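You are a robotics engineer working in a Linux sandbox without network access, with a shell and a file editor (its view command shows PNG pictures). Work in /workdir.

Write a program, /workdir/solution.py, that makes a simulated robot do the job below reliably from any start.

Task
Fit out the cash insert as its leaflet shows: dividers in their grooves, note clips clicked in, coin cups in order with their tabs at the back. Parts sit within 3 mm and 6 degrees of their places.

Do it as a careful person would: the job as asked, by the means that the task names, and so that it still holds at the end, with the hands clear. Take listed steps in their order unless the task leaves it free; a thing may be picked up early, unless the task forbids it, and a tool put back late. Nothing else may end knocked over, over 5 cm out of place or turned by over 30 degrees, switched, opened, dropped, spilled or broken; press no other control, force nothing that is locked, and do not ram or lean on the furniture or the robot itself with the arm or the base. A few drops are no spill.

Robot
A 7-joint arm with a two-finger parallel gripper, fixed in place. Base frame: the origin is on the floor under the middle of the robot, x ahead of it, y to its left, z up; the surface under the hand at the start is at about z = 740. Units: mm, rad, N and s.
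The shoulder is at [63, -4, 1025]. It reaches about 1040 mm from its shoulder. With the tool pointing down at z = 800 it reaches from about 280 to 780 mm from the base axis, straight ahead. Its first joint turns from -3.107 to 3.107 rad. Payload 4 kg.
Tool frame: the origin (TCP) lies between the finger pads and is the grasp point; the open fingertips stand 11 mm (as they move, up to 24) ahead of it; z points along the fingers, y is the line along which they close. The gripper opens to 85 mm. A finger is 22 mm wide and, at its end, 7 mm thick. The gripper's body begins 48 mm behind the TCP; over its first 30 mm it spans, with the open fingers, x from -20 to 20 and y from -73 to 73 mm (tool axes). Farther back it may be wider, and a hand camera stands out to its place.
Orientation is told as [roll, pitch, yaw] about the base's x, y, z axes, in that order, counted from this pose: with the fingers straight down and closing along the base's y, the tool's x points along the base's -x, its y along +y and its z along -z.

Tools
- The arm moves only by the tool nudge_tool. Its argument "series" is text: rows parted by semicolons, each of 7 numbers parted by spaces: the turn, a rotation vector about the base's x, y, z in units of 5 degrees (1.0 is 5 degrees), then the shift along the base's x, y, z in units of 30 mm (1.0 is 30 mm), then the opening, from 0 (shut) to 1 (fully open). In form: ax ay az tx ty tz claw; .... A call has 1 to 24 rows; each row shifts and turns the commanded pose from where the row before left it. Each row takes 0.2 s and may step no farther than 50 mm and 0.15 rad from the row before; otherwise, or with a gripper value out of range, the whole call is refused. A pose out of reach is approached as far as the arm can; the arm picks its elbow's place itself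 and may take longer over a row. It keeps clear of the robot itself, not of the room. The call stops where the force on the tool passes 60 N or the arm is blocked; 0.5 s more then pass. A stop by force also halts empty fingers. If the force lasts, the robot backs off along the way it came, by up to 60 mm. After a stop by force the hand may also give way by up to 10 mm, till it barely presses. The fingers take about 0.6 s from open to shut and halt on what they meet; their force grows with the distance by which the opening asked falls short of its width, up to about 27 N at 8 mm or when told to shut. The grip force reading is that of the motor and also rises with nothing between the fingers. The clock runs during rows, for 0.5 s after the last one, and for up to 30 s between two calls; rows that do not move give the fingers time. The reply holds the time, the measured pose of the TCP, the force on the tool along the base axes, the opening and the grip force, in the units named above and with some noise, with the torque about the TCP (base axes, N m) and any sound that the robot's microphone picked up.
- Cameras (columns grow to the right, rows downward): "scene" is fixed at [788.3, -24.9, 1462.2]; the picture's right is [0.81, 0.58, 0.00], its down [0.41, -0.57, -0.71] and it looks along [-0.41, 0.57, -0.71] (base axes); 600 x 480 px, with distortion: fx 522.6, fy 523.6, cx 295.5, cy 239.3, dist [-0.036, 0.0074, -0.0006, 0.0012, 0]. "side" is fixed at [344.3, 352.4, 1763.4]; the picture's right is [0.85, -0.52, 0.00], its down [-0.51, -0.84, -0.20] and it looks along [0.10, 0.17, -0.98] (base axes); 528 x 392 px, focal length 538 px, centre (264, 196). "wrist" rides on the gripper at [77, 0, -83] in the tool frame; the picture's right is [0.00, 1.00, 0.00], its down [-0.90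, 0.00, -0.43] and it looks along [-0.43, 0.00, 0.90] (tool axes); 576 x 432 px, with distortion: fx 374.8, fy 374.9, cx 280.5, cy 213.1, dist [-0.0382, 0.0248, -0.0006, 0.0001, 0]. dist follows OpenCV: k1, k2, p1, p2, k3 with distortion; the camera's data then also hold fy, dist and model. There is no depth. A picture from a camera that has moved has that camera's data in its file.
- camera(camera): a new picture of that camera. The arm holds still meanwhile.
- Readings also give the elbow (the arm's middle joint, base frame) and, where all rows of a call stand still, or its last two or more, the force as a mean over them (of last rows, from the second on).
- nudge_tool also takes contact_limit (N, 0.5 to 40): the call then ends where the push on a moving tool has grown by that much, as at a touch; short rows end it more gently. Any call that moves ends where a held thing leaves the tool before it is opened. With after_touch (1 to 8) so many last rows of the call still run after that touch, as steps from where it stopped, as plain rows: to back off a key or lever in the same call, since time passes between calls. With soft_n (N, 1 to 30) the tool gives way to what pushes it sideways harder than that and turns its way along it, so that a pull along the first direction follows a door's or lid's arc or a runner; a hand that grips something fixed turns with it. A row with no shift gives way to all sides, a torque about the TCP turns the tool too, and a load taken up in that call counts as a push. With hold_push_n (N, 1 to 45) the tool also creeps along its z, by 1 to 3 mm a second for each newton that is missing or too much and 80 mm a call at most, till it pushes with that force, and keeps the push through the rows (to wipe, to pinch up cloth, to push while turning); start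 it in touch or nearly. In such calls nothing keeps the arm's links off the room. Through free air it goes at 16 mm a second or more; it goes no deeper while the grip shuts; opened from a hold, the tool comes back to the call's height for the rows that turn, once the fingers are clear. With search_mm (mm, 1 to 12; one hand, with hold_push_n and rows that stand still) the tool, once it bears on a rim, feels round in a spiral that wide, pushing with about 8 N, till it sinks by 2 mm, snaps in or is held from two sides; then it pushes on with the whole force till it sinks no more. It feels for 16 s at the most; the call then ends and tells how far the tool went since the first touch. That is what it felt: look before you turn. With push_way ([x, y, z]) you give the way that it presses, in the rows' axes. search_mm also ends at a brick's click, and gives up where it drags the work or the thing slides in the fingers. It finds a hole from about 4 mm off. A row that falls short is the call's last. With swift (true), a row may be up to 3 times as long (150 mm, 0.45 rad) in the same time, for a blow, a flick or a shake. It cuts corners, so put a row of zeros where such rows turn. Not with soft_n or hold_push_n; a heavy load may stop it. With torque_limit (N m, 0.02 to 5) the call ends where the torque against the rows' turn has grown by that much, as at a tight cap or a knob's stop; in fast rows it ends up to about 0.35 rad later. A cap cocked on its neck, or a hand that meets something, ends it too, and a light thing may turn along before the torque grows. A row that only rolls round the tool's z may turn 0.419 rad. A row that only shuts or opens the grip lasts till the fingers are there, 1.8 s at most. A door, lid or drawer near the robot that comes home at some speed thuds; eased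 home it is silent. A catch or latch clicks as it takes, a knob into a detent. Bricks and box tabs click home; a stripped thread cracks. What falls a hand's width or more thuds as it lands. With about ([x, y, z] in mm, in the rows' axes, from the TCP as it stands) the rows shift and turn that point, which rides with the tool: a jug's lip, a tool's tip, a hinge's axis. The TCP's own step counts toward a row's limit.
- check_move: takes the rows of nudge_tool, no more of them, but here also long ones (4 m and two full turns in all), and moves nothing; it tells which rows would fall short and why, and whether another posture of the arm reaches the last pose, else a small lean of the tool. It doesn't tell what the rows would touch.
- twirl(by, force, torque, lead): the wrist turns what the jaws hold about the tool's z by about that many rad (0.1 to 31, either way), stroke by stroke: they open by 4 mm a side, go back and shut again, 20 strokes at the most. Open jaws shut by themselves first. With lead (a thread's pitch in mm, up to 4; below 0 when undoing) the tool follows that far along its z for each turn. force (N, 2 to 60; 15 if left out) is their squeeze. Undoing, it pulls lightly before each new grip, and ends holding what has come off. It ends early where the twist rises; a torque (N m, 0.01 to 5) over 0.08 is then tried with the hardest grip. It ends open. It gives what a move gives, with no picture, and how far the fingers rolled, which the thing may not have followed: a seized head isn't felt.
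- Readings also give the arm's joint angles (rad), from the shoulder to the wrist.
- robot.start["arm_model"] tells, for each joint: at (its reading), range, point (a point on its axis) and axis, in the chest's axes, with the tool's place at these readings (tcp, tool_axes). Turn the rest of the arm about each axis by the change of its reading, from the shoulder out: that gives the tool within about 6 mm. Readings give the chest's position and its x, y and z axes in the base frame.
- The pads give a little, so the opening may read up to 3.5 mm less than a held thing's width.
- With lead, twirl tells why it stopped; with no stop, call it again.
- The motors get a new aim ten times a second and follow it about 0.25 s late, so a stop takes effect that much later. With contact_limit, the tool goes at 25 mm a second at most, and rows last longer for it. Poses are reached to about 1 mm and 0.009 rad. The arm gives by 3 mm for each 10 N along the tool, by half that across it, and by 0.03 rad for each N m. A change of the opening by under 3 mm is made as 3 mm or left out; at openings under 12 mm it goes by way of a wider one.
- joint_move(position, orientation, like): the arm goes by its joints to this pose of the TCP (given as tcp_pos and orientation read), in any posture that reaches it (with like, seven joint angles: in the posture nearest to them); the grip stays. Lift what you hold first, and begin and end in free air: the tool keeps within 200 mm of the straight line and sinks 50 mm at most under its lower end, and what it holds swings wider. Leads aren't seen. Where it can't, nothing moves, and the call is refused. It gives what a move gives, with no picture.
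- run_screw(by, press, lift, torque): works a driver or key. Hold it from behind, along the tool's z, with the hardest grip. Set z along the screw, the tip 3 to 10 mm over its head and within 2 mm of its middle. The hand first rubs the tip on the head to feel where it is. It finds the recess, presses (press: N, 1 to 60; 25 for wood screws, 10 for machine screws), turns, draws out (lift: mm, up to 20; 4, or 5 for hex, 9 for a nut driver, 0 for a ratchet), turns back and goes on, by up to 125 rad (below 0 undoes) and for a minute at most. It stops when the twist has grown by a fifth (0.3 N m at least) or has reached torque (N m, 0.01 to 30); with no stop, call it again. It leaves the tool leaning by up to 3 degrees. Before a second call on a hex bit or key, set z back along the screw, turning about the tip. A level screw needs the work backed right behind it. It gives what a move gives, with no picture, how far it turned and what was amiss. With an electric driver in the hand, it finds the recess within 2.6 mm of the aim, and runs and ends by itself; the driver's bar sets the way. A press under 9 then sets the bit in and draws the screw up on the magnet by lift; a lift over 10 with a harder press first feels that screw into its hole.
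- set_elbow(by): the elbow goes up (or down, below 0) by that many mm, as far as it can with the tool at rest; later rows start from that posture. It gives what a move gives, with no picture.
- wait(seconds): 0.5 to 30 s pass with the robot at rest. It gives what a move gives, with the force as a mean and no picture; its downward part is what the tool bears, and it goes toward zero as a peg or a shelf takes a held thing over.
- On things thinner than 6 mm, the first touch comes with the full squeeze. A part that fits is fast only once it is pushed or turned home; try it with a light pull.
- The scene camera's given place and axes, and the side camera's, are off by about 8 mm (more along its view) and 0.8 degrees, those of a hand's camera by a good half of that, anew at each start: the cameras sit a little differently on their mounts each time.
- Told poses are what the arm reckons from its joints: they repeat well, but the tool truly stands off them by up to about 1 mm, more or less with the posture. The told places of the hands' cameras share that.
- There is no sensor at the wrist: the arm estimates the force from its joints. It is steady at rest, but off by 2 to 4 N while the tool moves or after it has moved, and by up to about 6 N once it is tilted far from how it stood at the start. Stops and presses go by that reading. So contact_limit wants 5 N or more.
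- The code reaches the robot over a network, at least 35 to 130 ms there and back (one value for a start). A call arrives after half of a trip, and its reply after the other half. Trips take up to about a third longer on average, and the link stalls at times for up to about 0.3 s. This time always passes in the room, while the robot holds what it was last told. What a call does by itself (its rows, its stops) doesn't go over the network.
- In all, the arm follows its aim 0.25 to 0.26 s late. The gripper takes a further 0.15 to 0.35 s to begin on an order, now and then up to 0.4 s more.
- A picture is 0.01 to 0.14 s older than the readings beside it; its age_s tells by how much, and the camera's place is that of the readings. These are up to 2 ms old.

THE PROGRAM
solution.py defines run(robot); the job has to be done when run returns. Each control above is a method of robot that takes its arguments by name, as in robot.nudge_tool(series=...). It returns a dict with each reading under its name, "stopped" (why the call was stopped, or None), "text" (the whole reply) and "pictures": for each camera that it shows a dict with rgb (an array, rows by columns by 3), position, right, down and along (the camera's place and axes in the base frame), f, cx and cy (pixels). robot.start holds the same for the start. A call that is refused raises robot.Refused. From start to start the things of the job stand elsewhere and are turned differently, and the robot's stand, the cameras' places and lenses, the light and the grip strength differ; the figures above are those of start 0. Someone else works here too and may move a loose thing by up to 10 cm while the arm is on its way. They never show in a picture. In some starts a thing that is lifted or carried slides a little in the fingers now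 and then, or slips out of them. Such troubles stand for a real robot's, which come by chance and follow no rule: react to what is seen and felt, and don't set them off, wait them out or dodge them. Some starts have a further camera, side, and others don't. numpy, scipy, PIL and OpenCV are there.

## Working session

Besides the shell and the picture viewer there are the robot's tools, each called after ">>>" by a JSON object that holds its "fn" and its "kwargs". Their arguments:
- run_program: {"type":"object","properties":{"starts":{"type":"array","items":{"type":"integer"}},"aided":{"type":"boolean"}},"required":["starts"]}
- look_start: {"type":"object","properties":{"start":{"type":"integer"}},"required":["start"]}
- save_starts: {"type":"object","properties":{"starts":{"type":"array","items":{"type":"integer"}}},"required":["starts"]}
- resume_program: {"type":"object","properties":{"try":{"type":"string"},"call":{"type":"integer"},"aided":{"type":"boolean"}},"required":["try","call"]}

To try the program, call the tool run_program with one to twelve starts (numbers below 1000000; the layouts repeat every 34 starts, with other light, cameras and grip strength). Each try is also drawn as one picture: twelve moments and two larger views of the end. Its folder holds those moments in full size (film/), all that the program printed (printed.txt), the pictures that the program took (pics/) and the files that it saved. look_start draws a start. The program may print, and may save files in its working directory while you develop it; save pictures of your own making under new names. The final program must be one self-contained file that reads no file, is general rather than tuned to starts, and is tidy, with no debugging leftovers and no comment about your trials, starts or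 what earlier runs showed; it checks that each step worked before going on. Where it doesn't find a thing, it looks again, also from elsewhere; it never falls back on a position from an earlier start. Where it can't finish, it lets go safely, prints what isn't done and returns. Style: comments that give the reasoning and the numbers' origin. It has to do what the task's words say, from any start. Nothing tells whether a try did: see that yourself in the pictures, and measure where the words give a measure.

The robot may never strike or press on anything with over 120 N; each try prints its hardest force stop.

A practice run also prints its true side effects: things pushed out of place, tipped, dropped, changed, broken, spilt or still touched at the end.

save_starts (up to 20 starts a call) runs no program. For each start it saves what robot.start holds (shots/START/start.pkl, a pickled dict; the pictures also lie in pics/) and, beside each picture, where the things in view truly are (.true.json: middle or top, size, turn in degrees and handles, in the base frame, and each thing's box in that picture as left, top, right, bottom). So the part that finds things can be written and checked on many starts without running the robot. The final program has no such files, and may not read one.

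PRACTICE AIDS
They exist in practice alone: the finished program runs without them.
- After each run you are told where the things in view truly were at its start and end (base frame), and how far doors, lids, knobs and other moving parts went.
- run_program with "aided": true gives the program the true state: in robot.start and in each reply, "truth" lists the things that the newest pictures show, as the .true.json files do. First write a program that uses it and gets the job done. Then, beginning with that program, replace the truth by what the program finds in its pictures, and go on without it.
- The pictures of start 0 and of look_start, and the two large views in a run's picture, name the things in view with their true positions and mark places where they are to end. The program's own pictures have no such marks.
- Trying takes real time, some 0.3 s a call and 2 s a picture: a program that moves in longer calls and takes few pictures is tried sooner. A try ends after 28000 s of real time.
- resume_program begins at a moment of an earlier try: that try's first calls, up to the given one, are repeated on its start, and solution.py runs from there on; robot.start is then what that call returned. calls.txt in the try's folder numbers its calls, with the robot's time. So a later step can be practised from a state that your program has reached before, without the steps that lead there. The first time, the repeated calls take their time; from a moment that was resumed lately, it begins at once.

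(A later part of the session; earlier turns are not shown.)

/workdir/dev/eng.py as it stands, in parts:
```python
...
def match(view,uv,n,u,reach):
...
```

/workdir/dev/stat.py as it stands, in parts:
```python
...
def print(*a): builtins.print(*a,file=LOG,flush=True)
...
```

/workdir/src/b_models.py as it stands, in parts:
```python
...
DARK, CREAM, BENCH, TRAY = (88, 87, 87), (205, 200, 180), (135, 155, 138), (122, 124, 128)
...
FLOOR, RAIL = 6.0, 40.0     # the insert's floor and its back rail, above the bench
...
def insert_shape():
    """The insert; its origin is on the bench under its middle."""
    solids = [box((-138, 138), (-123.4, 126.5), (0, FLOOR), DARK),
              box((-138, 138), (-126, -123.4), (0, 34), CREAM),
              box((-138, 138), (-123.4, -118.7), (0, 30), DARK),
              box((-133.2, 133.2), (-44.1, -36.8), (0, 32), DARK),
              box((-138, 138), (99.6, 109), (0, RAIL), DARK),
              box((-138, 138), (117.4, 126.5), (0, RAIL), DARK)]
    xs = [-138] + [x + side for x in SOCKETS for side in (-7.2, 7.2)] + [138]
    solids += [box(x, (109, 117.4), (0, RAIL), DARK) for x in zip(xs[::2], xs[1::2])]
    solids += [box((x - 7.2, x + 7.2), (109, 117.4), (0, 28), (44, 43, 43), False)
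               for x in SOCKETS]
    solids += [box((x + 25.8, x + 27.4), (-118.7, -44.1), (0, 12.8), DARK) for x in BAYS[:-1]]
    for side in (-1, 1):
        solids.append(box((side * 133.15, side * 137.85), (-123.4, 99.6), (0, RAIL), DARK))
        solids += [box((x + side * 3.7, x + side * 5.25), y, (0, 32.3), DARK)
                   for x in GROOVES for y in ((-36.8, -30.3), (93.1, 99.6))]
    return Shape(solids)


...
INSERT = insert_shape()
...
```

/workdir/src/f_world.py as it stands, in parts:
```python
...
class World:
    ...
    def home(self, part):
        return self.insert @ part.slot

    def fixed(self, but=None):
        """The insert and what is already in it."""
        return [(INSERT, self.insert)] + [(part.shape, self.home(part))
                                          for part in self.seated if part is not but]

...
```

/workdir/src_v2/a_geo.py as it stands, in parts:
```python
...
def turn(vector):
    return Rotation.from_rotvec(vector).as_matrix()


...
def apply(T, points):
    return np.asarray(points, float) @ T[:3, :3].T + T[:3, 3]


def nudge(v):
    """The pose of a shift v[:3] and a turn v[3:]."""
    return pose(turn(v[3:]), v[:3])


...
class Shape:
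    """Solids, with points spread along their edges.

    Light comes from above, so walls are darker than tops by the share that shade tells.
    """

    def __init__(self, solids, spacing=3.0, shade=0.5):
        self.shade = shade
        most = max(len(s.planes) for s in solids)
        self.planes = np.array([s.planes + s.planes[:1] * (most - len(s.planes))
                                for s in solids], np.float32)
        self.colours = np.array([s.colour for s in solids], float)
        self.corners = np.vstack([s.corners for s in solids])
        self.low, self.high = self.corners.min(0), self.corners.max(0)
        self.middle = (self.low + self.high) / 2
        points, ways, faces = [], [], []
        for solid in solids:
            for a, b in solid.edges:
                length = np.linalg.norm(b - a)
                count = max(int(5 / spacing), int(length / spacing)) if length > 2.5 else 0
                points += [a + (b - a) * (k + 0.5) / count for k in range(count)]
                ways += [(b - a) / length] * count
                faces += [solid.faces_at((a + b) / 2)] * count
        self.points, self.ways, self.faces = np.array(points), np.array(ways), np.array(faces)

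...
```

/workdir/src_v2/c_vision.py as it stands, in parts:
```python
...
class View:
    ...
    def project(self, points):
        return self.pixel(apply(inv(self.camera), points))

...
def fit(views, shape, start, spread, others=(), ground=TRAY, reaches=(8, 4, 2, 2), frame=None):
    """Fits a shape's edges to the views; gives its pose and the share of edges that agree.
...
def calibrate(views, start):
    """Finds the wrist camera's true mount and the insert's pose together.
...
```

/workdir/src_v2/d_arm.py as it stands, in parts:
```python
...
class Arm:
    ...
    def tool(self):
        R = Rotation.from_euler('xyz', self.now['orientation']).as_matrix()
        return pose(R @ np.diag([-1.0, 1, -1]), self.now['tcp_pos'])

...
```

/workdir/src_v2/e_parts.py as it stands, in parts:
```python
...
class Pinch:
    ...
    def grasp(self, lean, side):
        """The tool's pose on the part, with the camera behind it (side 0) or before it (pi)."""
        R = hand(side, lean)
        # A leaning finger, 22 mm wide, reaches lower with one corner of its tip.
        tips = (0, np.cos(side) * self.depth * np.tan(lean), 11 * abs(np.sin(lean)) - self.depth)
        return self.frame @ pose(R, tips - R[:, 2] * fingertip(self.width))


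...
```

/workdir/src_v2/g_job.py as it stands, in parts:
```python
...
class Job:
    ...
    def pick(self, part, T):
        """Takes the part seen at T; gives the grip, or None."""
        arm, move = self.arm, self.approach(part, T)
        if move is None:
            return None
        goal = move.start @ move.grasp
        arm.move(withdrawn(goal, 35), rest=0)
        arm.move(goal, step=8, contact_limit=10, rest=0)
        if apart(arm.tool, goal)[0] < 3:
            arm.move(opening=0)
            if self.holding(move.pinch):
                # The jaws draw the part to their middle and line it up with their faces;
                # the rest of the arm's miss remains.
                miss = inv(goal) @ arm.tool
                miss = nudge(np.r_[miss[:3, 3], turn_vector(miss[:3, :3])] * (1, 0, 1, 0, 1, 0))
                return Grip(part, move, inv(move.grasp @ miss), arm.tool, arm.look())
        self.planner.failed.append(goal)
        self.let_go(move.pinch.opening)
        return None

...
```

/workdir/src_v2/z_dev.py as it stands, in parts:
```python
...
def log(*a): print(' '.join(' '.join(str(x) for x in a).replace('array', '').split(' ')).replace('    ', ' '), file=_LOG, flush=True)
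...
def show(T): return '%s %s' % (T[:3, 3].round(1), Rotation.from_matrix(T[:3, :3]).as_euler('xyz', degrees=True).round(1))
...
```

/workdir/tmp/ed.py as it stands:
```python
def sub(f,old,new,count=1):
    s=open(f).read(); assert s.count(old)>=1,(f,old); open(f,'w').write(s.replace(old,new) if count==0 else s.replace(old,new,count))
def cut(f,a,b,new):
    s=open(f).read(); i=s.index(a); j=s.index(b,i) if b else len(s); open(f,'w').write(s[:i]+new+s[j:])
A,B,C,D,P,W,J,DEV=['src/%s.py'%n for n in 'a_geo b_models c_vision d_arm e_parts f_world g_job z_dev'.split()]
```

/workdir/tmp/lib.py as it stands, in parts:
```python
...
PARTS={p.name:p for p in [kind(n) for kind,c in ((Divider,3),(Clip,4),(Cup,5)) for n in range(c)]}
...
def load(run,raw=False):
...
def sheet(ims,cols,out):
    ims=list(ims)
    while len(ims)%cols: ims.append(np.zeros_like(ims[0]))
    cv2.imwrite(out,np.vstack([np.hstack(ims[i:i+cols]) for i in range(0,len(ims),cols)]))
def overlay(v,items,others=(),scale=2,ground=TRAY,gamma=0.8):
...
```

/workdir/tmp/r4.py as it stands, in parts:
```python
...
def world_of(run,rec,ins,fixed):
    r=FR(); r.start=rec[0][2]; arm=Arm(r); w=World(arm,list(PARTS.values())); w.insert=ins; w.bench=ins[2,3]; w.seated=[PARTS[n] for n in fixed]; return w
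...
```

```bash
cd /workdir; show(){ awk "/== $2/{c++; p=(c==1); print; next} /^== /{p=0} p" runs/$1/log.txt | grep -v "sight\| pic\|  insert" | sed 's/stopped in row \([0-9]*\): the force on the tool changed.*as the tool got/STOP\1/; s/contact_limit/cl/' | cut -c1-150; }; declare -f show > tmp/show.sh; show 019_start111 "note clip 4" | sed -n 9,75p
```

```text
   #188 t289 [551.6, 158.5, 806.2] F [0.0, -1.7, 0.4] w 24.0 28.1   
   #190 t291 [552.2, 158.3, 831.2] F [-0.4, -1.6, 0.3] w 24.0 28.7   
   #191 t292 [551.4, 158.5, 866.7] F [0.0, -1.1, -0.7] w 24.0 28.8   
   #192 t295 [528.5, 473.9, 866.6] F [0.1, -0.7, 0.3] w 24.0 28.5   
  in hand -0.5 0.0 0.78 0.75 TRUE [-0.4 -0.9 -0.9] tilt 1 z 833.0
   #194 t298 [528.6, 473.4, 824.2] F [0.0, -0.7, 0.4] w 24.0 28.6 {'cl': 10}  
   #195 t298 [528.7, 473.5, 824.8] F [0.0, -0.7, 0.5] w 24.0 28.8   
  in hand -0.5 0.0 0.81 0.8 TRUE [-0.7 -0.3 -0.8] tilt 1 z 791.0
   #197 t300 [528.2, 472.5, 821.8] F [0.0, -0.2, 1.3] w 24.0 29.3   
   #198 t302 [528.5, 473.9, 808.9] F [-0.5, -0.8, 3.7] w 24.0 28.7 {'cl': 7}  
   #199 t304 [528.6, 474.0, 807.8] F [-0.8, 0.0, 1.7] w 24.0 28.9 {'cl': 20} STOP9 snap
   #200 t306 [528.6, 474.0, 807.7] F [-0.1, -0.3, 1.1] w 28.0 0.0   
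   #201 t307 [528.5, 473.7, 838.2] F [0.3, -0.1, 0.3] w 28.0 0.1   
   #202 t308 [528.2, 473.2, 887.5] F [0.4, -1.4, 0.4] w 28.0 0.1   
   #203 t310 [543.7, 428.1, 903.5] F [0.4, -1.3, 2.5] w 85.2 0.0   
   #205 t312 [487.1, 483.9, 904.0] F [0.4, -0.8, -1.0] w 85.2 0.1   
  home? note clip 4 0.65 [ 0.2 -3.5  0.3] [ 0.4  0.2 -0.9] TRUE [ 0.1 -0.6 -0.3] tilt 0 z 774.0
AGAIN note clip 4
   #207 t314 [561.5, 431.4, 925.1] F [0.0, -0.6, 1.7] w 85.2 0.1   
   #209 t317 [488.4, 502.1, 925.3] F [0.3, -1.5, -1.0] w 85.2 0.0   
   #211 t319 [506.3, 456.7, 935.8] F [-0.7, -1.6, 1.8] w 85.2 0.1   
TRACE 1.14 0.5 [529.5 475.2 780.5] [  0.4   0.2 -39.2] TRUE [-0.3 -0.7 -0.4] tilt 0 z 774.0
  plan 0 home tilts [0.11 0.1 ]
   #213 t328 [527.8, 472.9, 851.5] F [0.2, -1.0, 0.8] w 28.5 0.1   
  approach [529.7 475.2 780.5] [  0.3   0.2 -39.9] 0.51 [0.19 0.17 0.03] TRUE [-0.1 -0.9 -0.5] tilt 0 z 774.0
   #215 t330 [529.3, 474.6, 844.4] F [0.5, -1.0, 0.8] w 28.5 0.1   
   #216 t332 [528.9, 473.5, 807.7] F [0.3, -1.3, 0.1] w 28.5 0.0 {'cl': 10}  
   #217 t333 [528.4, 473.9, 807.9] F [-1.2, 0.1, 0.4] w 24.0 28.9   
   #219 t334 [529.3, 473.0, 836.0] F [-0.2, -1.1, -1.1] w 24.5 28.6   pop
   #220 t336 [528.7, 473.2, 863.3] F [-0.6, -0.6, 0.7] w 24.5 28.9   
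   #221 t337 [529.7, 477.3, 866.2] F [-0.5, -1.7, 1.6] w 24.5 28.5   
  in hand -0.5 1.0 0.94 0.84 TRUE [ 0.5 -0.9 -0.8] tilt 2 z 832.0
   #223 t340 [528.2, 475.2, 824.4] F [0.4, -1.2, 0.8] w 24.0 28.4 {'cl': 10}  
   #224 t340 [527.8, 475.5, 825.0] F [0.4, -1.2, 0.8] w 24.0 28.5   
  in hand 0.0 1.0 0.96 0.87 TRUE [-0.3 -0.6 -0.7] tilt 2 z 791.0
   #226 t342 [528.9, 472.6, 822.2] F [1.0, -0.6, 0.0] w 24.0 28.6   
   #227 t344 [528.7, 472.8, 809.2] F [-0.3, -0.4, 2.8] w 24.0 28.6 {'cl': 7}  
   #228 t345 [527.9, 472.2, 807.7] F [-0.4, -0.4, 0.7] w 28.0 0.2   
   #229 t346 [527.8, 472.4, 838.6] F [-0.2, -0.4, 0.4] w 28.0 0.0   
   #230 t348 [527.9, 472.9, 888.0] F [0.2, -1.0, 0.0] w 28.0 0.1   
   #231 t350 [544.0, 426.5, 904.2] F [0.4, -1.0, 1.0] w 85.2 0.1   
   #233 t352 [486.7, 483.2, 903.5] F [0.1, -1.4, -0.4] w 85.2 0.1   
  home? note clip 4 0.69 [ 0.  -3.5  1.8] [ 2.7  0.9 -0.7] TRUE [ 0.  -0.5 -0.4] tilt 2 z 774.0
AGAIN note clip 4
   #235 t354 [561.6, 428.2, 925.7] F [0.0, -0.6, 1.5] w 85.2 0.1   
   #237 t356 [488.4, 501.5, 925.9] F [-0.1, -1.3, -1.0] w 85.2 0.0   
   #239 t358 [505.4, 454.0, 935.4] F [-0.9, -0.6, 1.2] w 85.2 0.1   
TRACE 1.15 0.5 [529.1 473.6 782.2] [  2.9   0.4 -39.1] TRUE [-0.5 -0.4 -0.6] tilt 2 z 774.0
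  plan 0 home tilts [0.15 0.1 ]
   #241 t368 [527.3, 470.6, 853.0] F [0.5, -0.9, 0.9] w 27.5 0.1   
  approach [529.2 473.6 782.3] [  2.8   0.4 -39.6] 0.53 [0.09 0.03 0.04] TRUE [-0.3 -0.4 -0.7] tilt 2 z 774.0
   #243 t369 [527.6, 471.2, 845.3] F [0.0, -1.3, 1.5] w 27.5 0.0   
   #244 t371 [527.7, 471.1, 809.2] F [-0.5, -1.5, 1.2] w 27.5 0.0 {'cl': 10}  
   #245 t372 [527.8, 471.0, 809.4] F [-0.5, -1.6, 1.2] w 24.0 29.1   
   #247 t374 [527.3, 471.5, 834.5] F [-0.6, -1.4, 0.8] w 24.0 28.5   
   #248 t375 [528.0, 471.1, 866.1] F [-0.2, -0.1, -0.5] w 24.0 29.0   
   #249 t376 [530.3, 475.3, 866.4] F [-0.5, -0.6, -0.5] w 24.0 29.5   
  in hand -0.5 0.0 0.93 0.9 TRUE [-0.7  0.  -0.9] tilt 1 z 833.0
   #251 t379 [528.0, 472.6, 825.2] F [-0.9, -0.9, 1.0] w 24.0 29.2 {'cl': 10}  
   #252 t380 [527.8, 472.3, 825.5] F [-0.9, -0.9, 0.7] w 24.0 28.6   
  in hand 0.5 0.0 0.9 0.87 TRUE [-0.4 -0.6 -0.8] tilt 0 z 791.0
   #254 t381 [529.1, 472.8, 822.6] F [-0.8, -0.7, 0.5] w 24.0 28.8   
   #255 t384 [528.3, 472.3, 809.4] F [-0.1, -0.7, 1.5] w 24.0 28.7 {'cl': 7}  
   #256 t385 [528.4, 472.5, 808.5] F [0.1, -0.5, 0.9] w 28.0 0.0   
   #257 t386 [528.4, 472.7, 838.6] F [0.1, -0.7, 0.2] w 28.0 0.1   
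   #258 t388 [527.7, 472.5, 888.4] F [-0.3, -0.9, -0.1] w 28.0 0.1   
   #259 t389 [544.8, 427.2, 904.7] F [-0.8, -0.9, 2.3] w 85.2 0.1   
```

```bash
cd /workdir; grep -n "^==\|  insert\|home?\|calib" runs/019_start111/log.txt | cut -c1-130 | sed -n 1,62p | cut -d: -f2- | awk '{printf "%s |", $0} /home\?|calib/{print ""}' | sed 's/  */ /g; s/TRUE.*//' | cut -c1-230
```

```text
calib [-4.03 -1.47 5.45] [ 0.12 -0.05 -0.32] [381. 451.5 740. ] [ 0. 0. -39.2] [0.88 0.83 0.88] |
== divider 1 | insert 0.8 [-0.44 -0.45 -0.22] | insert 0.79 [ 0.38 0.2 -0.15] | home? divider 1 0.92 [-1. -0.3 -0. ] [ 0.1 0.5 -0. ] 
== divider 2 | insert 0.81 [ 0.2 -0.14 0.21] | insert 0.73 [-0.05 0.16 -0.13] | home? divider 2 0.91 [-0.7 0.2 -0.2] [ 0.1 0.5 -0.1] 
== divider 3 | insert 0.77 [ 0.33 -0.18 0.33] | insert 0.7 [-0.22 0.07 -0.29] | home? divider 3 0.92 [-0.1 -0.3 0.4] [ 0.2 -0.1 0.3] 
== note clip 1 | insert 0.47 [0.74 3.94 0.12] | insert 0.4 [ 2.67 -0.38 0.09] | insert 0.6 [-2.96 -4.82 -0.25] | home? note clip 1 0.7 [-0. 0.2 0. ] [ 0.3 -1. -0.2] 
== note clip 2 | insert 0.38 [-0.4 4.06 -0.02] | insert 0.34 [ 0.24 -0.64 -0.01] | insert 0.56 [ 0.19 -4.25 -0.11] | home? note clip 2 0.68 [0.2 0.3 0.4] [ 0.2 -0.4 -0.3] 
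== note clip 3 | insert 0.42 [0.3 0.23 0.21] | insert 0.45 [-0.1 0.02 -0.08] | insert 0.51 [ 0.12 -0.36 -0.1 ] | home? note clip 3 0.69 [-0.2 0.3 0.4] [ 0.2 -0.3 -0.2] 
== note clip 4 | insert 0.4 [-1.97 2.02 0.08] | insert 0.34 [0.24 0.09 0.11] | insert 0.54 [1.7 1.62 0.02] | home? note clip 4 0.65 [ 0.2 -3.5 0.3] [ 0.4 0.2 -0.9] 
 insert 0.37 [-0.47 -2.66 -0.01] | insert 0.35 [ 0.14 -0.54 0.1 ] | insert 0.55 [ 0.89 2.65 -0.09] | home? note clip 4 0.69 [ 0. -3.5 1.8] [ 2.7 0.9 -0.7] 
 insert 0.39 [-1.38 -2.04 0.05] | insert 0.38 [0.11 0.29 0.14] | insert 0.52 [1.2 1.65 0.16] | home? note clip 4 0.66 [ 0.1 -3.4 1.8] [ 3. 1.2 -0.6] 
== white coin cup | insert 0.85 [-0.32 -2.67 -0.26] | insert 0.8 [-0.03 -0.24 0.07] | insert 0.78 [ 0.3 -0.29 -0.35] | home? white coin cup 0.79 [-0.2 0.5 -0.5] [-0.1 0.6 0.5] 
== yellow coin cup | insert 0.85 [-0.34 0.4 0.26] | insert 0.81 [-0. -0.3 0.09] | insert 0.81 [-0.01 -0.27 -0.39] | home? yellow coin cup 0.77 [ 0.5 -0.2 -0.4] [0. 0.3 0.1] 
== green coin cup | insert 0.73 [-0.08 0.23 0.38] | insert 0.71 [ 0.1 0.22 -0.08] | insert 0.69 [-0.08 -0.34 -0.47] | home? green coin cup 0.6 [ 0.3 0.2 -0.2] [-0.3 0.1 -0.4] 
== blue coin cup | insert 0.76 [ 0.3 -0.21 0.29] | insert 0.72 [0.13 0.28 0.08] | insert 0.77 [ 0.07 -0.13 0.18] | home? blue coin cup 0.63 [ 0.4 0.8 -0.1] [ 0.5 -0.7 0.1] 
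== red coin cup |
```

```bash
cd /workdir; for d in runs/017* runs/019*; do echo -n "${d#runs/} "; grep "  insert" $d/log.txt | tr -d '[]' | awk '{m=sqrt($3*$3+$4*$4); if(m>1.2) printf "%s(%.1f) ",$2,m} END{print ""}'; done; cat > tmp/r14.py <<'E'
__name__='x'; exec(open('tmp/r4.py').read())
run='019_start111'; V,sv,rec=load(run); L=open(f'runs/{run}/log.txt').read().splitlines()
import re
ims=[]; n=0; cur=None; done=[]
for l in L:
    m=re.match(r' *#(\d+)',l)
    if m: n=int(m[1])
    if l.startswith('=='):
        if cur: done.append(cur)
        cur=l[3:]
    if l.startswith('  insert') and cur in('note clip 1','note clip 4') and len(ims)<6:
        w=world_of(run,rec,sv['insert'],done); v=V[n]
        for sp,re_ in (((1,1,.3,1e-3,1e-3,.004),(2,2,2)),((3,3,0.3,1e-3,1e-3,0.015),(10,4,2,2))):
            T,s=fit([v],INSERT,w.insert,sp,w.fixed()[1:],BENCH,re_); print(n,round(s,2),show(inv(w.insert)@T),end=' | ')
        print(); ims.append(overlay(v,[(INSERT,w.insert)],w.fixed()[1:],1,BENCH))
sheet(ims,3,'tmp/a.png')
E
python3 tmp/r14.py
```

```text
017_start1 0.43(1.4) 0.53(1.5) 0.49(2.4) 0.57(2.8) 
017_start16 0.69(1.6) 0.77(1.2) 0.73(1.4) 0.75(1.5) 0.73(1.6) 
017_start22 0.68(1.2) 0.81(1.7) 0.68(1.2) 0.66(1.4) 0.82(1.3) 0.65(2.0) 0.53(1.5) 
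017_start7 0.67(1.2) 
019_start101 0.85(1.3) 0.77(1.3) 
019_start102 0.42(1.7) 0.54(1.8) 0.41(2.5) 0.51(2.4) 
019_start103 0.55(1.3) 0.54(1.7) 0.61(1.3) 0.48(2.1) 0.6(2.1) 
019_start104 0.42(2.8) 0.45(1.4) 0.39(1.9) 0.57(2.6) 
019_start105 0.47(2.2) 0.65(2.6) 0.39(2.2) 0.58(2.3) 0.4(1.7) 0.63(2.3) 0.35(2.2) 0.4(1.6) 0.48(1.3) 
019_start106 0.5(2.0) 0.69(1.3) 
019_start107 0.6(1.2) 0.66(1.7) 0.59(1.4) 0.88(1.5) 
019_start108 0.4(1.5) 0.6(2.1) 0.43(1.5) 0.43(2.5) 0.41(1.4) 0.55(4.2) 0.85(1.2) 
019_start109 0.62(1.5) 
019_start110 0.6(1.9) 0.48(2.0) 0.64(1.6) 0.87(1.7) 
019_start111 0.47(4.0) 0.4(2.7) 0.6(5.7) 0.38(4.1) 0.56(4.3) 0.4(2.8) 0.54(2.3) 0.37(2.7) 0.55(2.8) 0.39(2.5) 0.52(2.0) 0.85(2.7) 
019_start112 0.78(1.8) 0.81(1.4) 
112 0.4 [ 0.2 -0.3 -0.1] [ 0. -0.  0.] | 112 0.48 [1.1 3.7 0.1] [0.  0.  0.5] | 
115 0.36 [ 0.5 -0.1  0. ] [0.  0.  0.1] | 115 0.37 [ 0.6 -0.   0. ] [ 0.  -0.   0.2] | 
125 0.48 [ 0.9  0.  -0.2] [-0.1  0.1 -0. ] | 125 0.63 [ 1.3 -2.  -0.8] [ 0.1 -0.   0.3] | 
193 0.31 [0.5 0.3 0. ] [0.  0.  0.1] | 193 0.4 [-1.1  0.1  0.1] [ 0.  -0.  -0.8] | 
196 0.31 [-0.1  0.  -0. ] [ 0.   0.  -0.1] | 196 0.32 [-0.8  0.1  0.1] [ 0.  -0.  -0.6] | 
206 0.48 [ 0.5 -0.4  0.4] [-0.  -0.   0.3] | 206 0.53 [ 0.6  1.5 -0. ] [-0.  -0.   0.4] | 
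```

View /workdir/tmp/a.png

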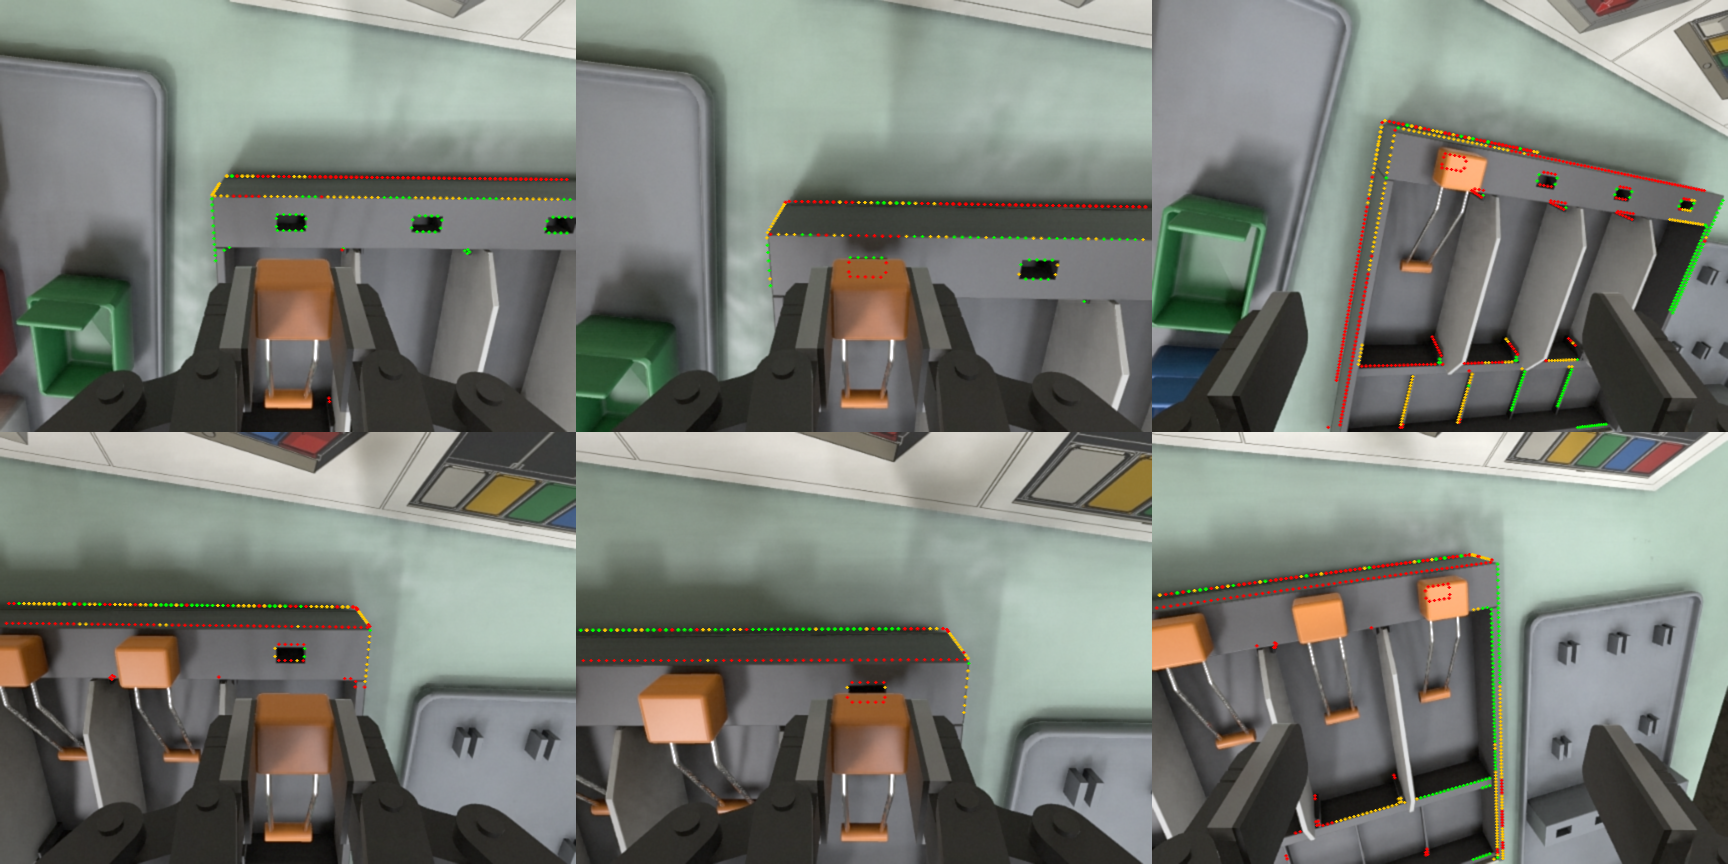

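```bash
cd /workdir; cat > tmp/r15.py <<'E'
__name__='x'; exec(open('tmp/r4.py').read())
import re
ims=[]
for run in ['019_start111','019_start105','019_start108','019_start110']:
    V,sv,rec=load(run); L=open(f'runs/{run}/log.txt').read().splitlines(); n=0; cur=None; k=0
    for l in L:
        m=re.match(r' *#(\d+)',l)
        if m: n=int(m[1])
        if l.startswith('=='): cur=l[3:]
        if l.startswith('  insert') and cur=='note clip 1' and k<2:
            k+=1; v=V[n]; T=sv['insert']; C=apply(inv(T),v.camera[:3,3])
            # profile along y on the plane z=40 and z=0
            ys=np.arange(100,140,0.25); out=[]
            for z,xs in ((40,np.arange(-37,-29)),(40,np.arange(-80,-50)),(0,np.arange(-80,-50))):
                P=apply(T,np.array([[(x,y,z) for x in xs] for y in ys])); g=cv2.remap(v.image,np.float32(v.project(P)),None,cv2.INTER_CUBIC).mean((1,2)); d=np.gradient(g)
                pk=[i for i in range(1,len(d)-1) if abs(d[i])>1.2 and abs(d[i])>=abs(d[i-1]) and abs(d[i])>abs(d[i+1])]
                out.append(' '.join('%.1f(%+.0f)'%(ys[i],d[i]) for i in pk))
            print(run,n,'cam',C.round(0),' | '.join(out))
            if k==2: u=v.project(apply(T,(-100,120,30))); ims.append(cv2.resize(cv2.getRectSubPix(overlay(v,[],scale=1,gamma=0.6),(260,160),(float(u[0]),float(u[1]))),None,fx=2.2,fy=2.2,interpolation=cv2.INTER_CUBIC))
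sheet(ims,2,'tmp/a.png')
E
python3 tmp/r15.py
```

```text
019_start111 112 cam [-104.  178.  211.] 108.8(-24) 113.0(+4) 117.2(+20) 126.0(-15) 127.2(+2) 135.8(-6) 138.2(+5) 139.2(+7) | 126.0(-14) 135.8(-4) 138.8(+7) | 113.8(-11) 115.2(+1) 124.8(-2) 125.8(-3) 129.5(+5) 132.2(+2)
019_start111 115 cam [-104.  182.  169.] 109.0(-28) 114.5(+2) 117.2(+31) 118.2(-1) 126.2(-18) 138.0(-3) 139.0(-5) | 100.2(+3) 106.2(+4) 126.2(-14) 138.0(-4) 139.0(-2) | 109.0(-10) 124.5(-3) 125.8(-2) 130.0(+4)
019_start105 112 cam [-101.  155.  237.] 109.2(-19) 111.2(+3) 117.2(+18) 126.2(-12) 130.8(-3) 131.2(-3) 133.5(+4) 134.5(+3) | 126.2(-11) 127.2(+2) 131.0(-3) 133.2(+4) | 120.5(-8) 121.8(+2) 126.2(-3) 128.2(+3) 129.0(+3) 129.5(+3) 130.2(+2) 130.8(+2) 131.5(+1)
019_start105 115 cam [-102.  158.  196.] 100.5(+8) 109.2(-29) 112.2(+3) 117.5(+24) 126.5(-14) 127.5(+3) 132.5(-5) 135.0(+5) 136.8(+2) | 100.5(+2) 112.5(+3) 126.2(-11) 127.5(+1) 132.5(-4) 134.8(+4) | 101.0(+3) 118.5(-8) 126.0(-3) 128.8(+3)
019_start108 112 cam [-100.  183.  211.] 109.0(-25) 117.2(+24) 126.0(-13) 135.8(-4) 138.2(+4) | 126.2(-13) 135.8(-4) 136.5(+1) 138.8(+3) | 112.8(-11) 124.5(-3) 128.2(+2) 128.8(+3) 129.2(+2) 130.5(+1)
019_start108 115 cam [-101.  182.  169.] 107.5(+2) 108.8(-26) 117.0(+24) 126.2(-13) 137.8(-4) 138.8(-1) | 101.8(+4) 126.0(-12) 137.8(-2) 138.8(-2) | 108.5(-8) 124.2(-2) 127.8(+3) 130.2(+1)
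019_start110 112 cam [-104.  172.  209.] 100.8(+7) 109.5(-27) 113.0(+6) 117.8(+23) 126.8(-17) 134.2(-3) 135.0(+4) 137.0(+8) 138.8(+2) | 100.8(+12) 126.5(-15) 127.8(+1) 134.2(-3) 135.2(+4) 136.8(+5) 138.8(+2) | 115.8(-12) 125.2(-3) 126.5(+3) 128.2(+4) 130.0(+2) 130.5(+2) 131.0(+1)
019_start110 115 cam [-101.  173.  168.] 100.8(+11) 108.2(+1) 109.5(-27) 114.2(+4) 117.8(+29) 126.8(-20) 127.8(+2) 135.5(-1) 136.5(-7) 137.2(+7) 137.8(+5) 138.5(+4) 139.2(+3) | 100.8(+5) 104.2(+5) 111.5(+2) 126.0(-8) 126.8(-18) 127.8(+2) 136.5(-8) 137.0(+7) 137.8(+5) 138.8(+4) | 111.2(-7) 112.2(-12) 113.2(+2) 125.0(-6) 125.8(+5) 126.5(+4) 127.5(+3) 131.8(+1)
```

View /workdir/tmp/a.png

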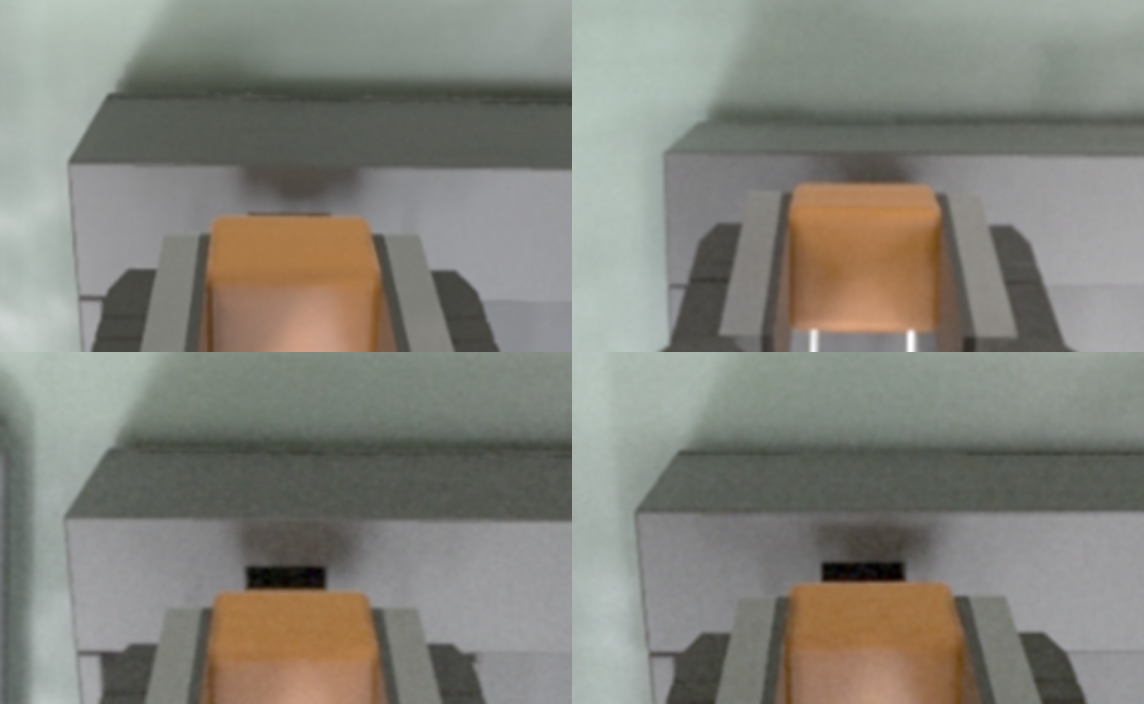

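```bash
cd /workdir; cat > tmp/e1.py <<'E'
exec(open('tmp/ed.py').read())
sub(A,'''    Light comes from above, so walls are darker than tops by the share that shade tells.
    """

    def __init__(self, solids, spacing=3.0, shade=0.5):''','''    Light comes from above, so walls are darker than tops by the share that shade tells.
    Edges no higher than foot are left out.
    """

    def __init__(self, solids, spacing=3.0, shade=0.5, foot=-np.inf):''')
sub(A,"""                count = max(int(5 / spacing), int(length / spacing)) if length > 2.5 else 0
""","""                if length <= 2.5 or max(a[2], b[2]) <= foot:
                    continue
                count = max(int(5 / spacing), int(length / spacing))
""")
sub(B,"""    return Shape(solids)
""","""    # Where its walls meet the bench, a shadow some 3 mm wide would be taken for the edge.
    return Shape(solids, foot=FLOOR)
""")
E
python3 tmp/e1.py; cat > tmp/r16.py <<'E'
__name__='x'; exec(open('tmp/r4.py').read())
import re
log=lambda *a:None
for d in sorted(glob.glob('runs/01[79]_*'))[int(sys.argv[1])::2]:
    run=d[5:]; V,sv,rec=load(run,raw=True); L=open(f'runs/{run}/log.txt').read().splitlines(); ns=sorted(V)
    views=[V[n] for n in ns[:3]]; mount,T=calibrate(views,sv['insert']@nudge([2,-2,0,0,0,.01]))
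    sh=[fit([v],INSERT,T,[1e-4]*6,ground=BENCH,reaches=[2])[1] for v in views]
    out='%s mount d%s T d%s %s:'%(run,(inv(sv['mount'])@mount)[:3,3].round(1),(inv(sv['insert'])@T)[:3,3].round(1),np.round(sh,2))
    V,sv,rec=load(run)
    for v in V.values(): v.camera=v.camera@inv(sv['mount'])@mount
    w=world_of(run,rec,T,[]); cur=None; low=1; J=[]
    for i,l in enumerate(L):
        m=re.match(r' *#(\d+)',l)
        if m: n=int(m[1])
        if l.startswith('=='):
            if cur: w.seated.append(PARTS[cur])
            cur=l[3:]
        if l.startswith('  insert'):
            two='home?' in L[i+1]; vs=[V[n-2],V[n]] if two else [V[n]]; p=PARTS[cur]
            oth=[(p.shape,w.home(p))] if two else [(p.shape,V[n].tool@inv(p.pinches[0].grasp(np.arcsin(abs(V[n].tool[2,0])),0)))]
            F,s=fit(vs,INSERT,w.insert,(3,3,0.3,1e-3,1e-3,0.015),w.fixed()[1:]+oth,BENCH,(10,4,2,2)); dd=(inv(w.insert)@F)[:3,3]; w.insert=F; low=min(low,s)
            if np.hypot(*dd[:2])>1.2: J.append('%s%s %.2f(%.1f,%.1f)'%(cur[0]+cur[-1],'I' if two else 'h',s,*dd[:2]))
    print(out,'low %.2f'%low,' '.join(J),flush=True)
E
python3 tmp/r16.py 0 > tmp/o0 & python3 tmp/r16.py 1 > tmp/o1; wait; cat tmp/o0 tmp/o1 | sed 's/  */ /g'
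```

```text
017_start1 mount d[-0. 0. -0.] T d[ 0. -0. 0.] [0.88 0.86 0.84]: low 0.64 
017_start22 mount d[-0. 0.1 -0.2] T d[-0. 0. 0.2] [0.91 0.85 0.85]: low 0.62 d3I 0.69(-1.1,0.6) n1h 0.79(1.2,-1.1)
019_start101 mount d[ 0. 0. -0.] T d[-0. -0. 0.] [0.9 0.9 0.84]: low 0.65 yph 0.77(-0.0,-1.3)
019_start103 mount d[-0. -0. 0.1] T d[ 0. 0. -0.1] [0.93 0.83 0.88]: low 0.54 n3h 0.70(-0.6,1.1) n4I 0.70(0.2,-1.2)
019_start105 mount d[-0. -0.1 0.3] T d[-0. 0. -0.3] [0.82 0.81 0.8 ]: low 0.60 
019_start107 mount d[ 0. -0.1 0.2] T d[-0. 0. -0.2] [0.87 0.89 0.84]: low 0.62 wph 0.88(-0.5,1.5)
019_start109 mount d[ 0. -0. 0.1] T d[-0. 0. -0.1] [0.86 0.88 0.79]: low 0.62 
019_start111 mount d[ 0. 0. -0.] T d[ 0. -0. 0.] [0.88 0.83 0.88]: low 0.62 n1I 0.79(0.4,-1.5) n4h 0.67(0.9,-0.9)
017_start16 mount d[-0. -0. 0.1] T d[-0. -0. -0.1] [0.84 0.82 0.79]: low 0.63 
017_start7 mount d[ 0. -0. 0.] T d[ 0. -0. -0.] [0.78 0.82 0.73]: low 0.64 
019_start102 mount d[-0. -0.1 0.2] T d[-0. 0. -0.2] [0.75 0.77 0.72]: low 0.60 n1h 0.76(0.2,-1.3)
019_start104 mount d[ 0. -0. 0.] T d[-0. 0. -0.] [0.91 0.84 0.83]: low 0.56 n4I 0.65(0.2,-1.4)
019_start106 mount d[-0. 0. -0.1] T d[ 0. -0. 0.1] [0.91 0.89 0.89]: low 0.66 
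019_start108 mount d[-0. -0.1 0.2] T d[-0. 0. -0.2] [0.84 0.84 0.81]: low 0.58 
019_start110 mount d[ 0. 0.1 -0.2] T d[-0. -0. 0.2] [0.92 0.89 0.88]: low 0.63 wph 0.87(-0.9,1.7)
019_start112 mount d[ 0. -0.1 0.2] T d[-0. 0. -0.2] [0.82 0.84 0.79]: low 0.63 n1h 0.74(-0.8,-1.3) n4I 0.63(0.6,-1.1)
```

```bash
cd /workdir; . tmp/show.sh; show 019_start101 "note clip 1" | sed -n 14,32p; show 019_start101 "note clip 3" | sed -n 4,12p; echo; show 019_start103 "yellow" | sed -n 8,62p | grep -v "F \[.*\] w [0-9.]* [0-9.]*   $"
```

```text
   #113 t172 [309.8, 645.9, 823.5] F [-0.7, 1.4, -0.2] w 24.0 38.0 {'cl': 10}  
   #114 t173 [309.7, 645.8, 824.4] F [-0.7, 1.4, 0.0] w 24.0 37.5   
  in hand 0.5 0.0 0.9 0.87 TRUE [ 0.3  0.4 -0.2] tilt 0 z 791.0
   #116 t174 [308.5, 646.1, 820.8] F [0.8, 1.9, -0.3] w 24.0 38.3   
   #117 t176 [308.9, 646.3, 809.0] F [-1.1, 0.0, 2.1] w 24.0 38.0 {'cl': 7}  
   #118 t179 [308.9, 646.2, 809.1] F [-1.7, -0.6, 0.2] w 24.0 37.8 {'cl': 20} STOP9 
  in hand 0.0 0.0 0.91 0.91 TRUE [ 0.4 -0.1 -1.3] tilt 0 z 775.0
   #120 t180 [308.8, 645.9, 807.8] F [0.1, 0.4, -0.8] w 27.6 0.0   
   #121 t182 [308.9, 646.0, 838.2] F [0.0, 1.6, -0.6] w 27.6 0.0   
   #122 t183 [308.6, 646.1, 888.2] F [-1.0, -0.2, -0.7] w 27.6 0.1   
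   #123 t185 [323.8, 621.5, 901.7] F [-0.3, -0.2, -0.6] w 85.2 0.1   
   #125 t187 [248.0, 647.7, 903.2] F [0.2, 2.3, -0.3] w 85.2 0.1   
  home? note clip 1 0.7 [-0.3  0.   2.1] [ 3.1 -0.5  0.1] TRUE [-0.1 -1.  -0.5] tilt 3 z 774.0
  PRESS
   #127 t190 [313.8, 654.9, 867.8] F [-1.0, 0.5, -1.6] w 0.0 30.8   
   #128 t192 [313.9, 654.8, 837.4] F [0.5, 1.1, -0.3] w 0.0 30.6 {'cl': 10}  
   #129 t196 [314.2, 655.5, 823.6] F [-0.7, -1.0, 2.3] w 0.0 27.8 {'cl': 24} STOP19 snap
   #130 t198 [314.4, 655.5, 882.7] F [-0.5, 1.4, -0.7] w 0.0 30.7   
   #131 t199 [324.1, 622.0, 904.4] F [-0.9, 1.1, -2.3] w 85.2 0.1   
  plan 0 home tilts [0.16 0.1 ]
   #166 t247 [369.5, 129.7, 889.7] F [-1.0, -0.5, -1.0] w 27.6 0.1   
   #167 t248 [369.5, 129.6, 851.2] F [-0.7, 0.3, -0.9] w 27.6 0.0   
  approach [366.6 127.5 778.8] [  3.2   0.  130.1] 0.28 [ 0.22  0.36 -0.01] TRUE [ -1.2 -82.9   3.4] tilt 3 z 770.0
MISSED
AGAIN note clip 3
   #169 t254 [440.2, 114.6, 924.7] F [-1.6, 2.3, -1.5] w 85.2 0.0   
   #171 t256 [396.6, 208.2, 926.6] F [-0.7, -0.1, -1.5] w 85.2 0.1   
   #173 t258 [396.9, 159.6, 934.9] F [0.1, 1.7, -1.8] w 85.2 0.1   

   #241 t348 [195.3, 851.7, 799.2] F [1.9, 0.4, 3.6] w 43.3 0.0 {'cl': 10}  
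  in hand -0.5 -1.5 0.6 0.59 TRUE [-0.8  2.3 -3.9] tilt 4 z 833.0
   #248 t358 [226.5, 501.9, 842.1] F [0.9, 1.4, 2.1] w 34.0 38.5 {'cl': 10}  
  in hand 0.0 -0.5 0.58 0.57 TRUE [-0.8  3.  -3. ] tilt 6 z 808.0
   #252 t362 [227.4, 502.1, 828.0] F [1.5, -0.5, 4.7] w 34.0 38.8 {'cl': 10} STOP6 
  in hand -1.5 2.0 0.62 0.6 TRUE [-0.5  1.4 -2.1] tilt 4 z 795.0
  BLOCKED [ 0.4  2.1 26.6] [2.6 0.1 0.1]
  in hand -0.5 1.5 0.63 0.62 TRUE [-0.5  1.4 -1.4] tilt 4 z 817.0
   #257 t367 [226.7, 502.9, 828.3] F [0.7, 1.1, 3.4] w 34.0 38.0 {'cl': 10} STOP6 
  in hand 0.0 3.0 0.65 0.63 TRUE [-0.9  1.  -0.1] tilt 2 z 796.0
  BLOCKED [-0.6  0.9 25.5] [1.4 0.2 0. ]
  in hand -1.5 3.0 0.65 0.61 TRUE [-0.6  0.5 -1.5] tilt 2 z 820.0
   #262 t372 [227.3, 503.7, 824.6] F [0.0, 0.0, 4.4] w 34.0 38.3 {'cl': 10} STOP7 
  in hand -2.5 4.0 0.66 0.65 TRUE [-0.8  0.4 -1.9] tilt 0 z 793.0
  BLOCKED [-0.7  1.1 24.2] [0.9 0.2 0.2]
  in hand -1.0 2.5 0.65 0.62 TRUE [-1.1  1.3 -1.3] tilt 0 z 819.0
   #267 t377 [227.0, 503.1, 827.3] F [0.3, -0.4, 3.1] w 34.0 38.7 {'cl': 10} STOP6 
  in hand 0.0 2.5 0.66 0.64 TRUE [-0.5  0.4  0.4] tilt 1 z 796.0
  BLOCKED [-0.   0.1 24.9] [ 0.3 -0.1  0.1]
  in hand -0.5 3.0 0.66 0.63 TRUE [-0.1  0.7 -0.2] tilt 1 z 822.0
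   #272 t384 [227.1, 502.5, 802.5] F [0.9, 0.9, 4.7] w 34.0 38.9 {'cl': 10} STOP11 
  in hand -2.0 4.0 0.69 0.66 TRUE [-0.9  0.6 -1.2] tilt 0 z 771.0
   #279 t410 [199.9, 422.3, 1105.1] F [1.2, -0.8, 0.7] w 85.1 0.0 {'position': [199.92771496396986, 422.1990765428463, 1104.7], 'orientation': [0.0, 0
UNWIND [1.279, 0.098, 0.037, 1.609, -0.009, 1.134, 0.009]
  home? yellow coin cup 0.78 [-0.5  0.7 -0.2] [ 0.4  0.4 -0.5] TRUE [-0.8 -0.5  0.2] tilt 0 z 771.0
```

```bash
cd /workdir; grep -h "sight clip" runs/019_start101/log.txt | awk '{print $NF}' | sort -n | uniq -c | awk '{printf "%s×%s ",$2,$1}'; echo; grep -m17 "sight clip" runs/019_start101/log.txt | head -7; cat > tmp/r17.py <<'E'
exec(open('tmp/lib.py').read())
D=[];K=[]
for d in sorted(glob.glob('runs/019_*')):
    rec,sv=pickle.load(open(d+'/log.pkl','rb')); last=None; seq=[]
    for name,k,o in rec:
        if name=='camera' or not o: continue
        p=np.array(o['tcp_pos'])
        if name=='nudge_tool' and last is not None and not o['stopped'] and abs(o['wrist_force'][2])<3.5:
            rows=np.array([[float(x) for x in r.split()] for r in k['series'].split(';')]); s=rows[:,3:6].sum(0)*30
            e=p-last-s; a=np.arctan2(p[1],p[0]-63); e=turn([0,0,-a])@e
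            seq.append((e,s,'contact_limit' in k))
        else: seq.append(None)
        last=p
    D+=seq
pairs=[(a[0],b[0]) for a,b in zip(D,D[1:]) if a and b and np.abs(a[0]).max()<4 and np.abs(b[0]).max()<4]
A,B=np.array(pairs).transpose(1,0,2); print('n',len(A),'std',A.std(0),'mean',A.mean(0),'corr',[np.corrcoef(A[:,i],B[:,i])[0,1].round(2) for i in range(3)])
for nm,f in (('zero',lambda s,c:np.linalg.norm(s)<0.01),('small',lambda s,c:0.01<np.linalg.norm(s)<8),('down c',lambda s,c:s[2]<-8 and c),('down',lambda s,c:s[2]<-8 and not c),('up',lambda s,c:s[2]>8)):
    E=np.array([x[0] for x in D if x and f(x[1],x[2]) and np.abs(x[0]).max()<4]); print(nm,len(E),E.mean(0),E.std(0))
E
python3 tmp/r17.py
```

```text
0.01×1 0.04×2 0.06×6 0.07×4 0.08×7 0.09×1 0.1×4 0.11×6 0.12×4 0.13×5 0.14×1 0.16×2 0.17×3 0.18×1 0.19×1 0.2×1 0.21×5 0.23×3 0.24×1 0.25×4 0.26×4 0.27×1 0.3×1 0.42×1 0.48×1 0.49×1 0.54×1 0.58×2 0.6×2 0.61×3 0.62×1 0.63×2 0.64×2 0.66×1 
  sight clip [433.7 288.2 778.7] [  3.2   0.  -50.4] 0.93 0.64
  sight clip [459.2 257.3 778.8] [  3.2   0.  -50.2] 0.92 0.66
  sight clip [408.5 319.1 778.8] [  3.2   0.  -50.5] 0.91 0.64
  sight clip [482.8 225.5 778.8] [   3.1 0.1 -131.8] 0.9 0.3
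  sight clip [378.2 258.3 778.8] [ 3.1  0.1 78.2] 0.42 0.13
  sight clip [409.3 239.  778.6] [   3.2   -0.  -169.2] 0.39 0.11
  sight clip [424.  204.4 778.8] [   3.2   -0.1 -178.5] 0.37 0.12
n 2429 std [0.45 0.48 0.64] mean [-0.02  0.   -0.07] corr [-0.34, -0.43, -0.33]
zero 397 [-0.03 -0.03  0.13] [0.36 0.36 0.38]
small 219 [-0.07 -0.01 -0.1 ] [0.5  0.4  0.48]
down c 288 [-0.01  0.   -0.17] [0.44 0.44 0.58]
down 374 [-0.03 -0.03  0.  ] [0.47 0.48 0.58]
up 895 [-0.02 -0.05 -0.15] [0.46 0.5  0.81]
```

```bash
cd /workdir; . tmp/show.sh; grep "^survey" runs/019_start101/log.txt; grep "sight clip" runs/019_start101/log.txt | awk '$NF>0.33' | sed -n 1,16p; cat > tmp/r18.py <<'E'
import re,glob,numpy as np,sys
np.set_printoptions(precision=2,suppress=True)
num=lambda s:np.array(s.split(),float)
for kind in ('divider','clip','cup'):
    H=[];I=[];Ap=[]
    for d in glob.glob('runs/%s_*'%sys.argv[1]):
        cur=''
        for l in open(d+'/log.txt'):
            if l.startswith('=='): cur=l
            m=re.match(r' *home\? (.*?) (0\.\d+) \[(.*?)\] \[(.*?)\] TRUE \[(.*?)\]',l)
            if m and kind in m[1]: H.append(np.r_[float(m[2]),num(m[3]),num(m[4]),num(m[5])])
            m=re.match(r' *in hand (\S+) (\S+) .* TRUE \[(.*?)\]',l)
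            if m and kind in cur: I.append(num(m[3]))
            m=re.match(r' *approach \[.*?\] \[.*?\] (\S+) \[(.*?)\] TRUE \[(.*?)\]',l)
            if m and kind in cur and abs(num(m[3])).max()<5: Ap.append(np.r_[float(m[1]),num(m[2]),num(m[3])])
    H=np.array(H); print(kind,'home mean',H.mean(0),'\n std',H.std(0),'\n min',H.min(0),'\n max',H.max(0))
    if I: print(' in hand',np.mean(I,0),np.std(I,0))
    print(' approach',np.mean(Ap,0),np.std(Ap,0),np.min(Ap,0)[0])
E
python3 tmp/r18.py 019
```

```text
survey ['gre', 'cli', 'blu', 'div', 'cli', 'cli', 'div', 'red', 'cli', 'whi', 'yel', 'div']
  sight clip [433.7 288.2 778.7] [  3.2   0.  -50.4] 0.93 0.64
  sight clip [459.2 257.3 778.8] [  3.2   0.  -50.2] 0.92 0.66
  sight clip [408.5 319.1 778.8] [  3.2   0.  -50.5] 0.91 0.64
  sight clip [315.9 189.8 778.9] [  3.2  -0.  130.1] 0.28 0.58
  sight clip [366.1 128.6 778.9] [  3.2   0.  129.9] 0.28 0.48
  sight clip [290.2 221.2 778.8] [  3.2   0.  129.7] 0.28 0.61
  sight clip [341.8 158.5 778.9] [  3.2  -0.  130.3] 0.27 0.49
  sight clip [434.3 287.2 778.7] [  3.2   0.  -50.8] 0.91 0.63
  sight clip [409.2 318.2 778.7] [  3.2   0.1 -50.9] 0.9 0.61
  sight clip [484.9 225.2 778.7] [  3.2   0.1 -50.9] 0.87 0.58
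  sight clip [459.8 256.  778.7] [  3.2   0.1 -50.9] 0.87 0.61
  sight clip [459.9 256.8 778.8] [  3.2   0.  -50.6] 0.91 0.6
  sight clip [434.7 287.6 778.8] [  3.2   0.  -50.6] 0.9 0.6
  sight clip [485.3 225.7 778.7] [  3.2   0.1 -50.9] 0.87 0.54
  sight clip [459.9 255.9 778.7] [  3.2   0.1 -50.8] 0.79 0.63
  sight clip [367.  127.6 778.8] [  3.2   0.  129.8] 0.25 0.42
divider home mean [ 0.91 -0.2   0.13  0.28  0.21  0.17  0.01  0.06  0.23  0.13] 
 std [0.03 0.47 0.52 0.38 0.12 0.4  0.13 0.47 0.64 0.49] 
 min [ 0.81 -1.1  -0.8  -0.5   0.   -0.8  -0.3  -0.9  -1.   -1.4 ] 
 max [0.95 1.2  1.1  1.2  0.5  0.9  0.3  1.1  1.6  1.1 ]
 approach [ 0.68  0.18 -0.12 -0.01 -0.22  0.35  0.17] [0.06 0.17 0.43 0.02 0.54 0.53 0.21] 0.51
clip home mean [ 0.66 -0.07 -0.15  0.89  0.47 -0.18 -0.12 -0.08  0.12 -0.41] 
 std [0.05 0.28 0.65 0.54 0.52 0.6  0.48 0.51 0.62 0.48] 
 min [ 0.55 -1.7  -3.5  -0.2  -0.1  -1.7  -1.3  -1.3  -1.3  -1.6 ] 
 max [0.78 0.5  0.6  2.1  3.1  1.6  1.2  1.8  1.4  1.1 ]
 in hand [ 0.01  0.1  -0.59] [0.63 0.57 0.51]
 approach [ 0.51  0.11 -0.01  0.01  0.    0.16 -0.85] [0.03 0.26 0.23 0.02 0.57 0.51 0.16] 0.47
cup home mean [ 0.75  0.    0.45 -0.21  0.23  0.13 -0.16  0.01  0.38  0.35] 
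 std [0.08 0.64 0.44 0.44 0.19 0.38 0.49 0.57 0.62 0.5 ] 
 min [ 0.58 -1.4  -0.7  -1.4  -0.3  -0.8  -1.2  -1.   -1.7  -0.9 ] 
 max [0.89 1.8  1.6  0.9  0.8  0.8  1.1  1.6  1.7  1.4 ]
 in hand [-0.11  0.58  0.04] [0.53 0.64 0.76]
 approach [ 0.56  0.07 -0.1   0.01 -0.24  0.43  0.11] [0.08 0.37 0.29 0.05 0.6  0.68 0.21] 0.4
```

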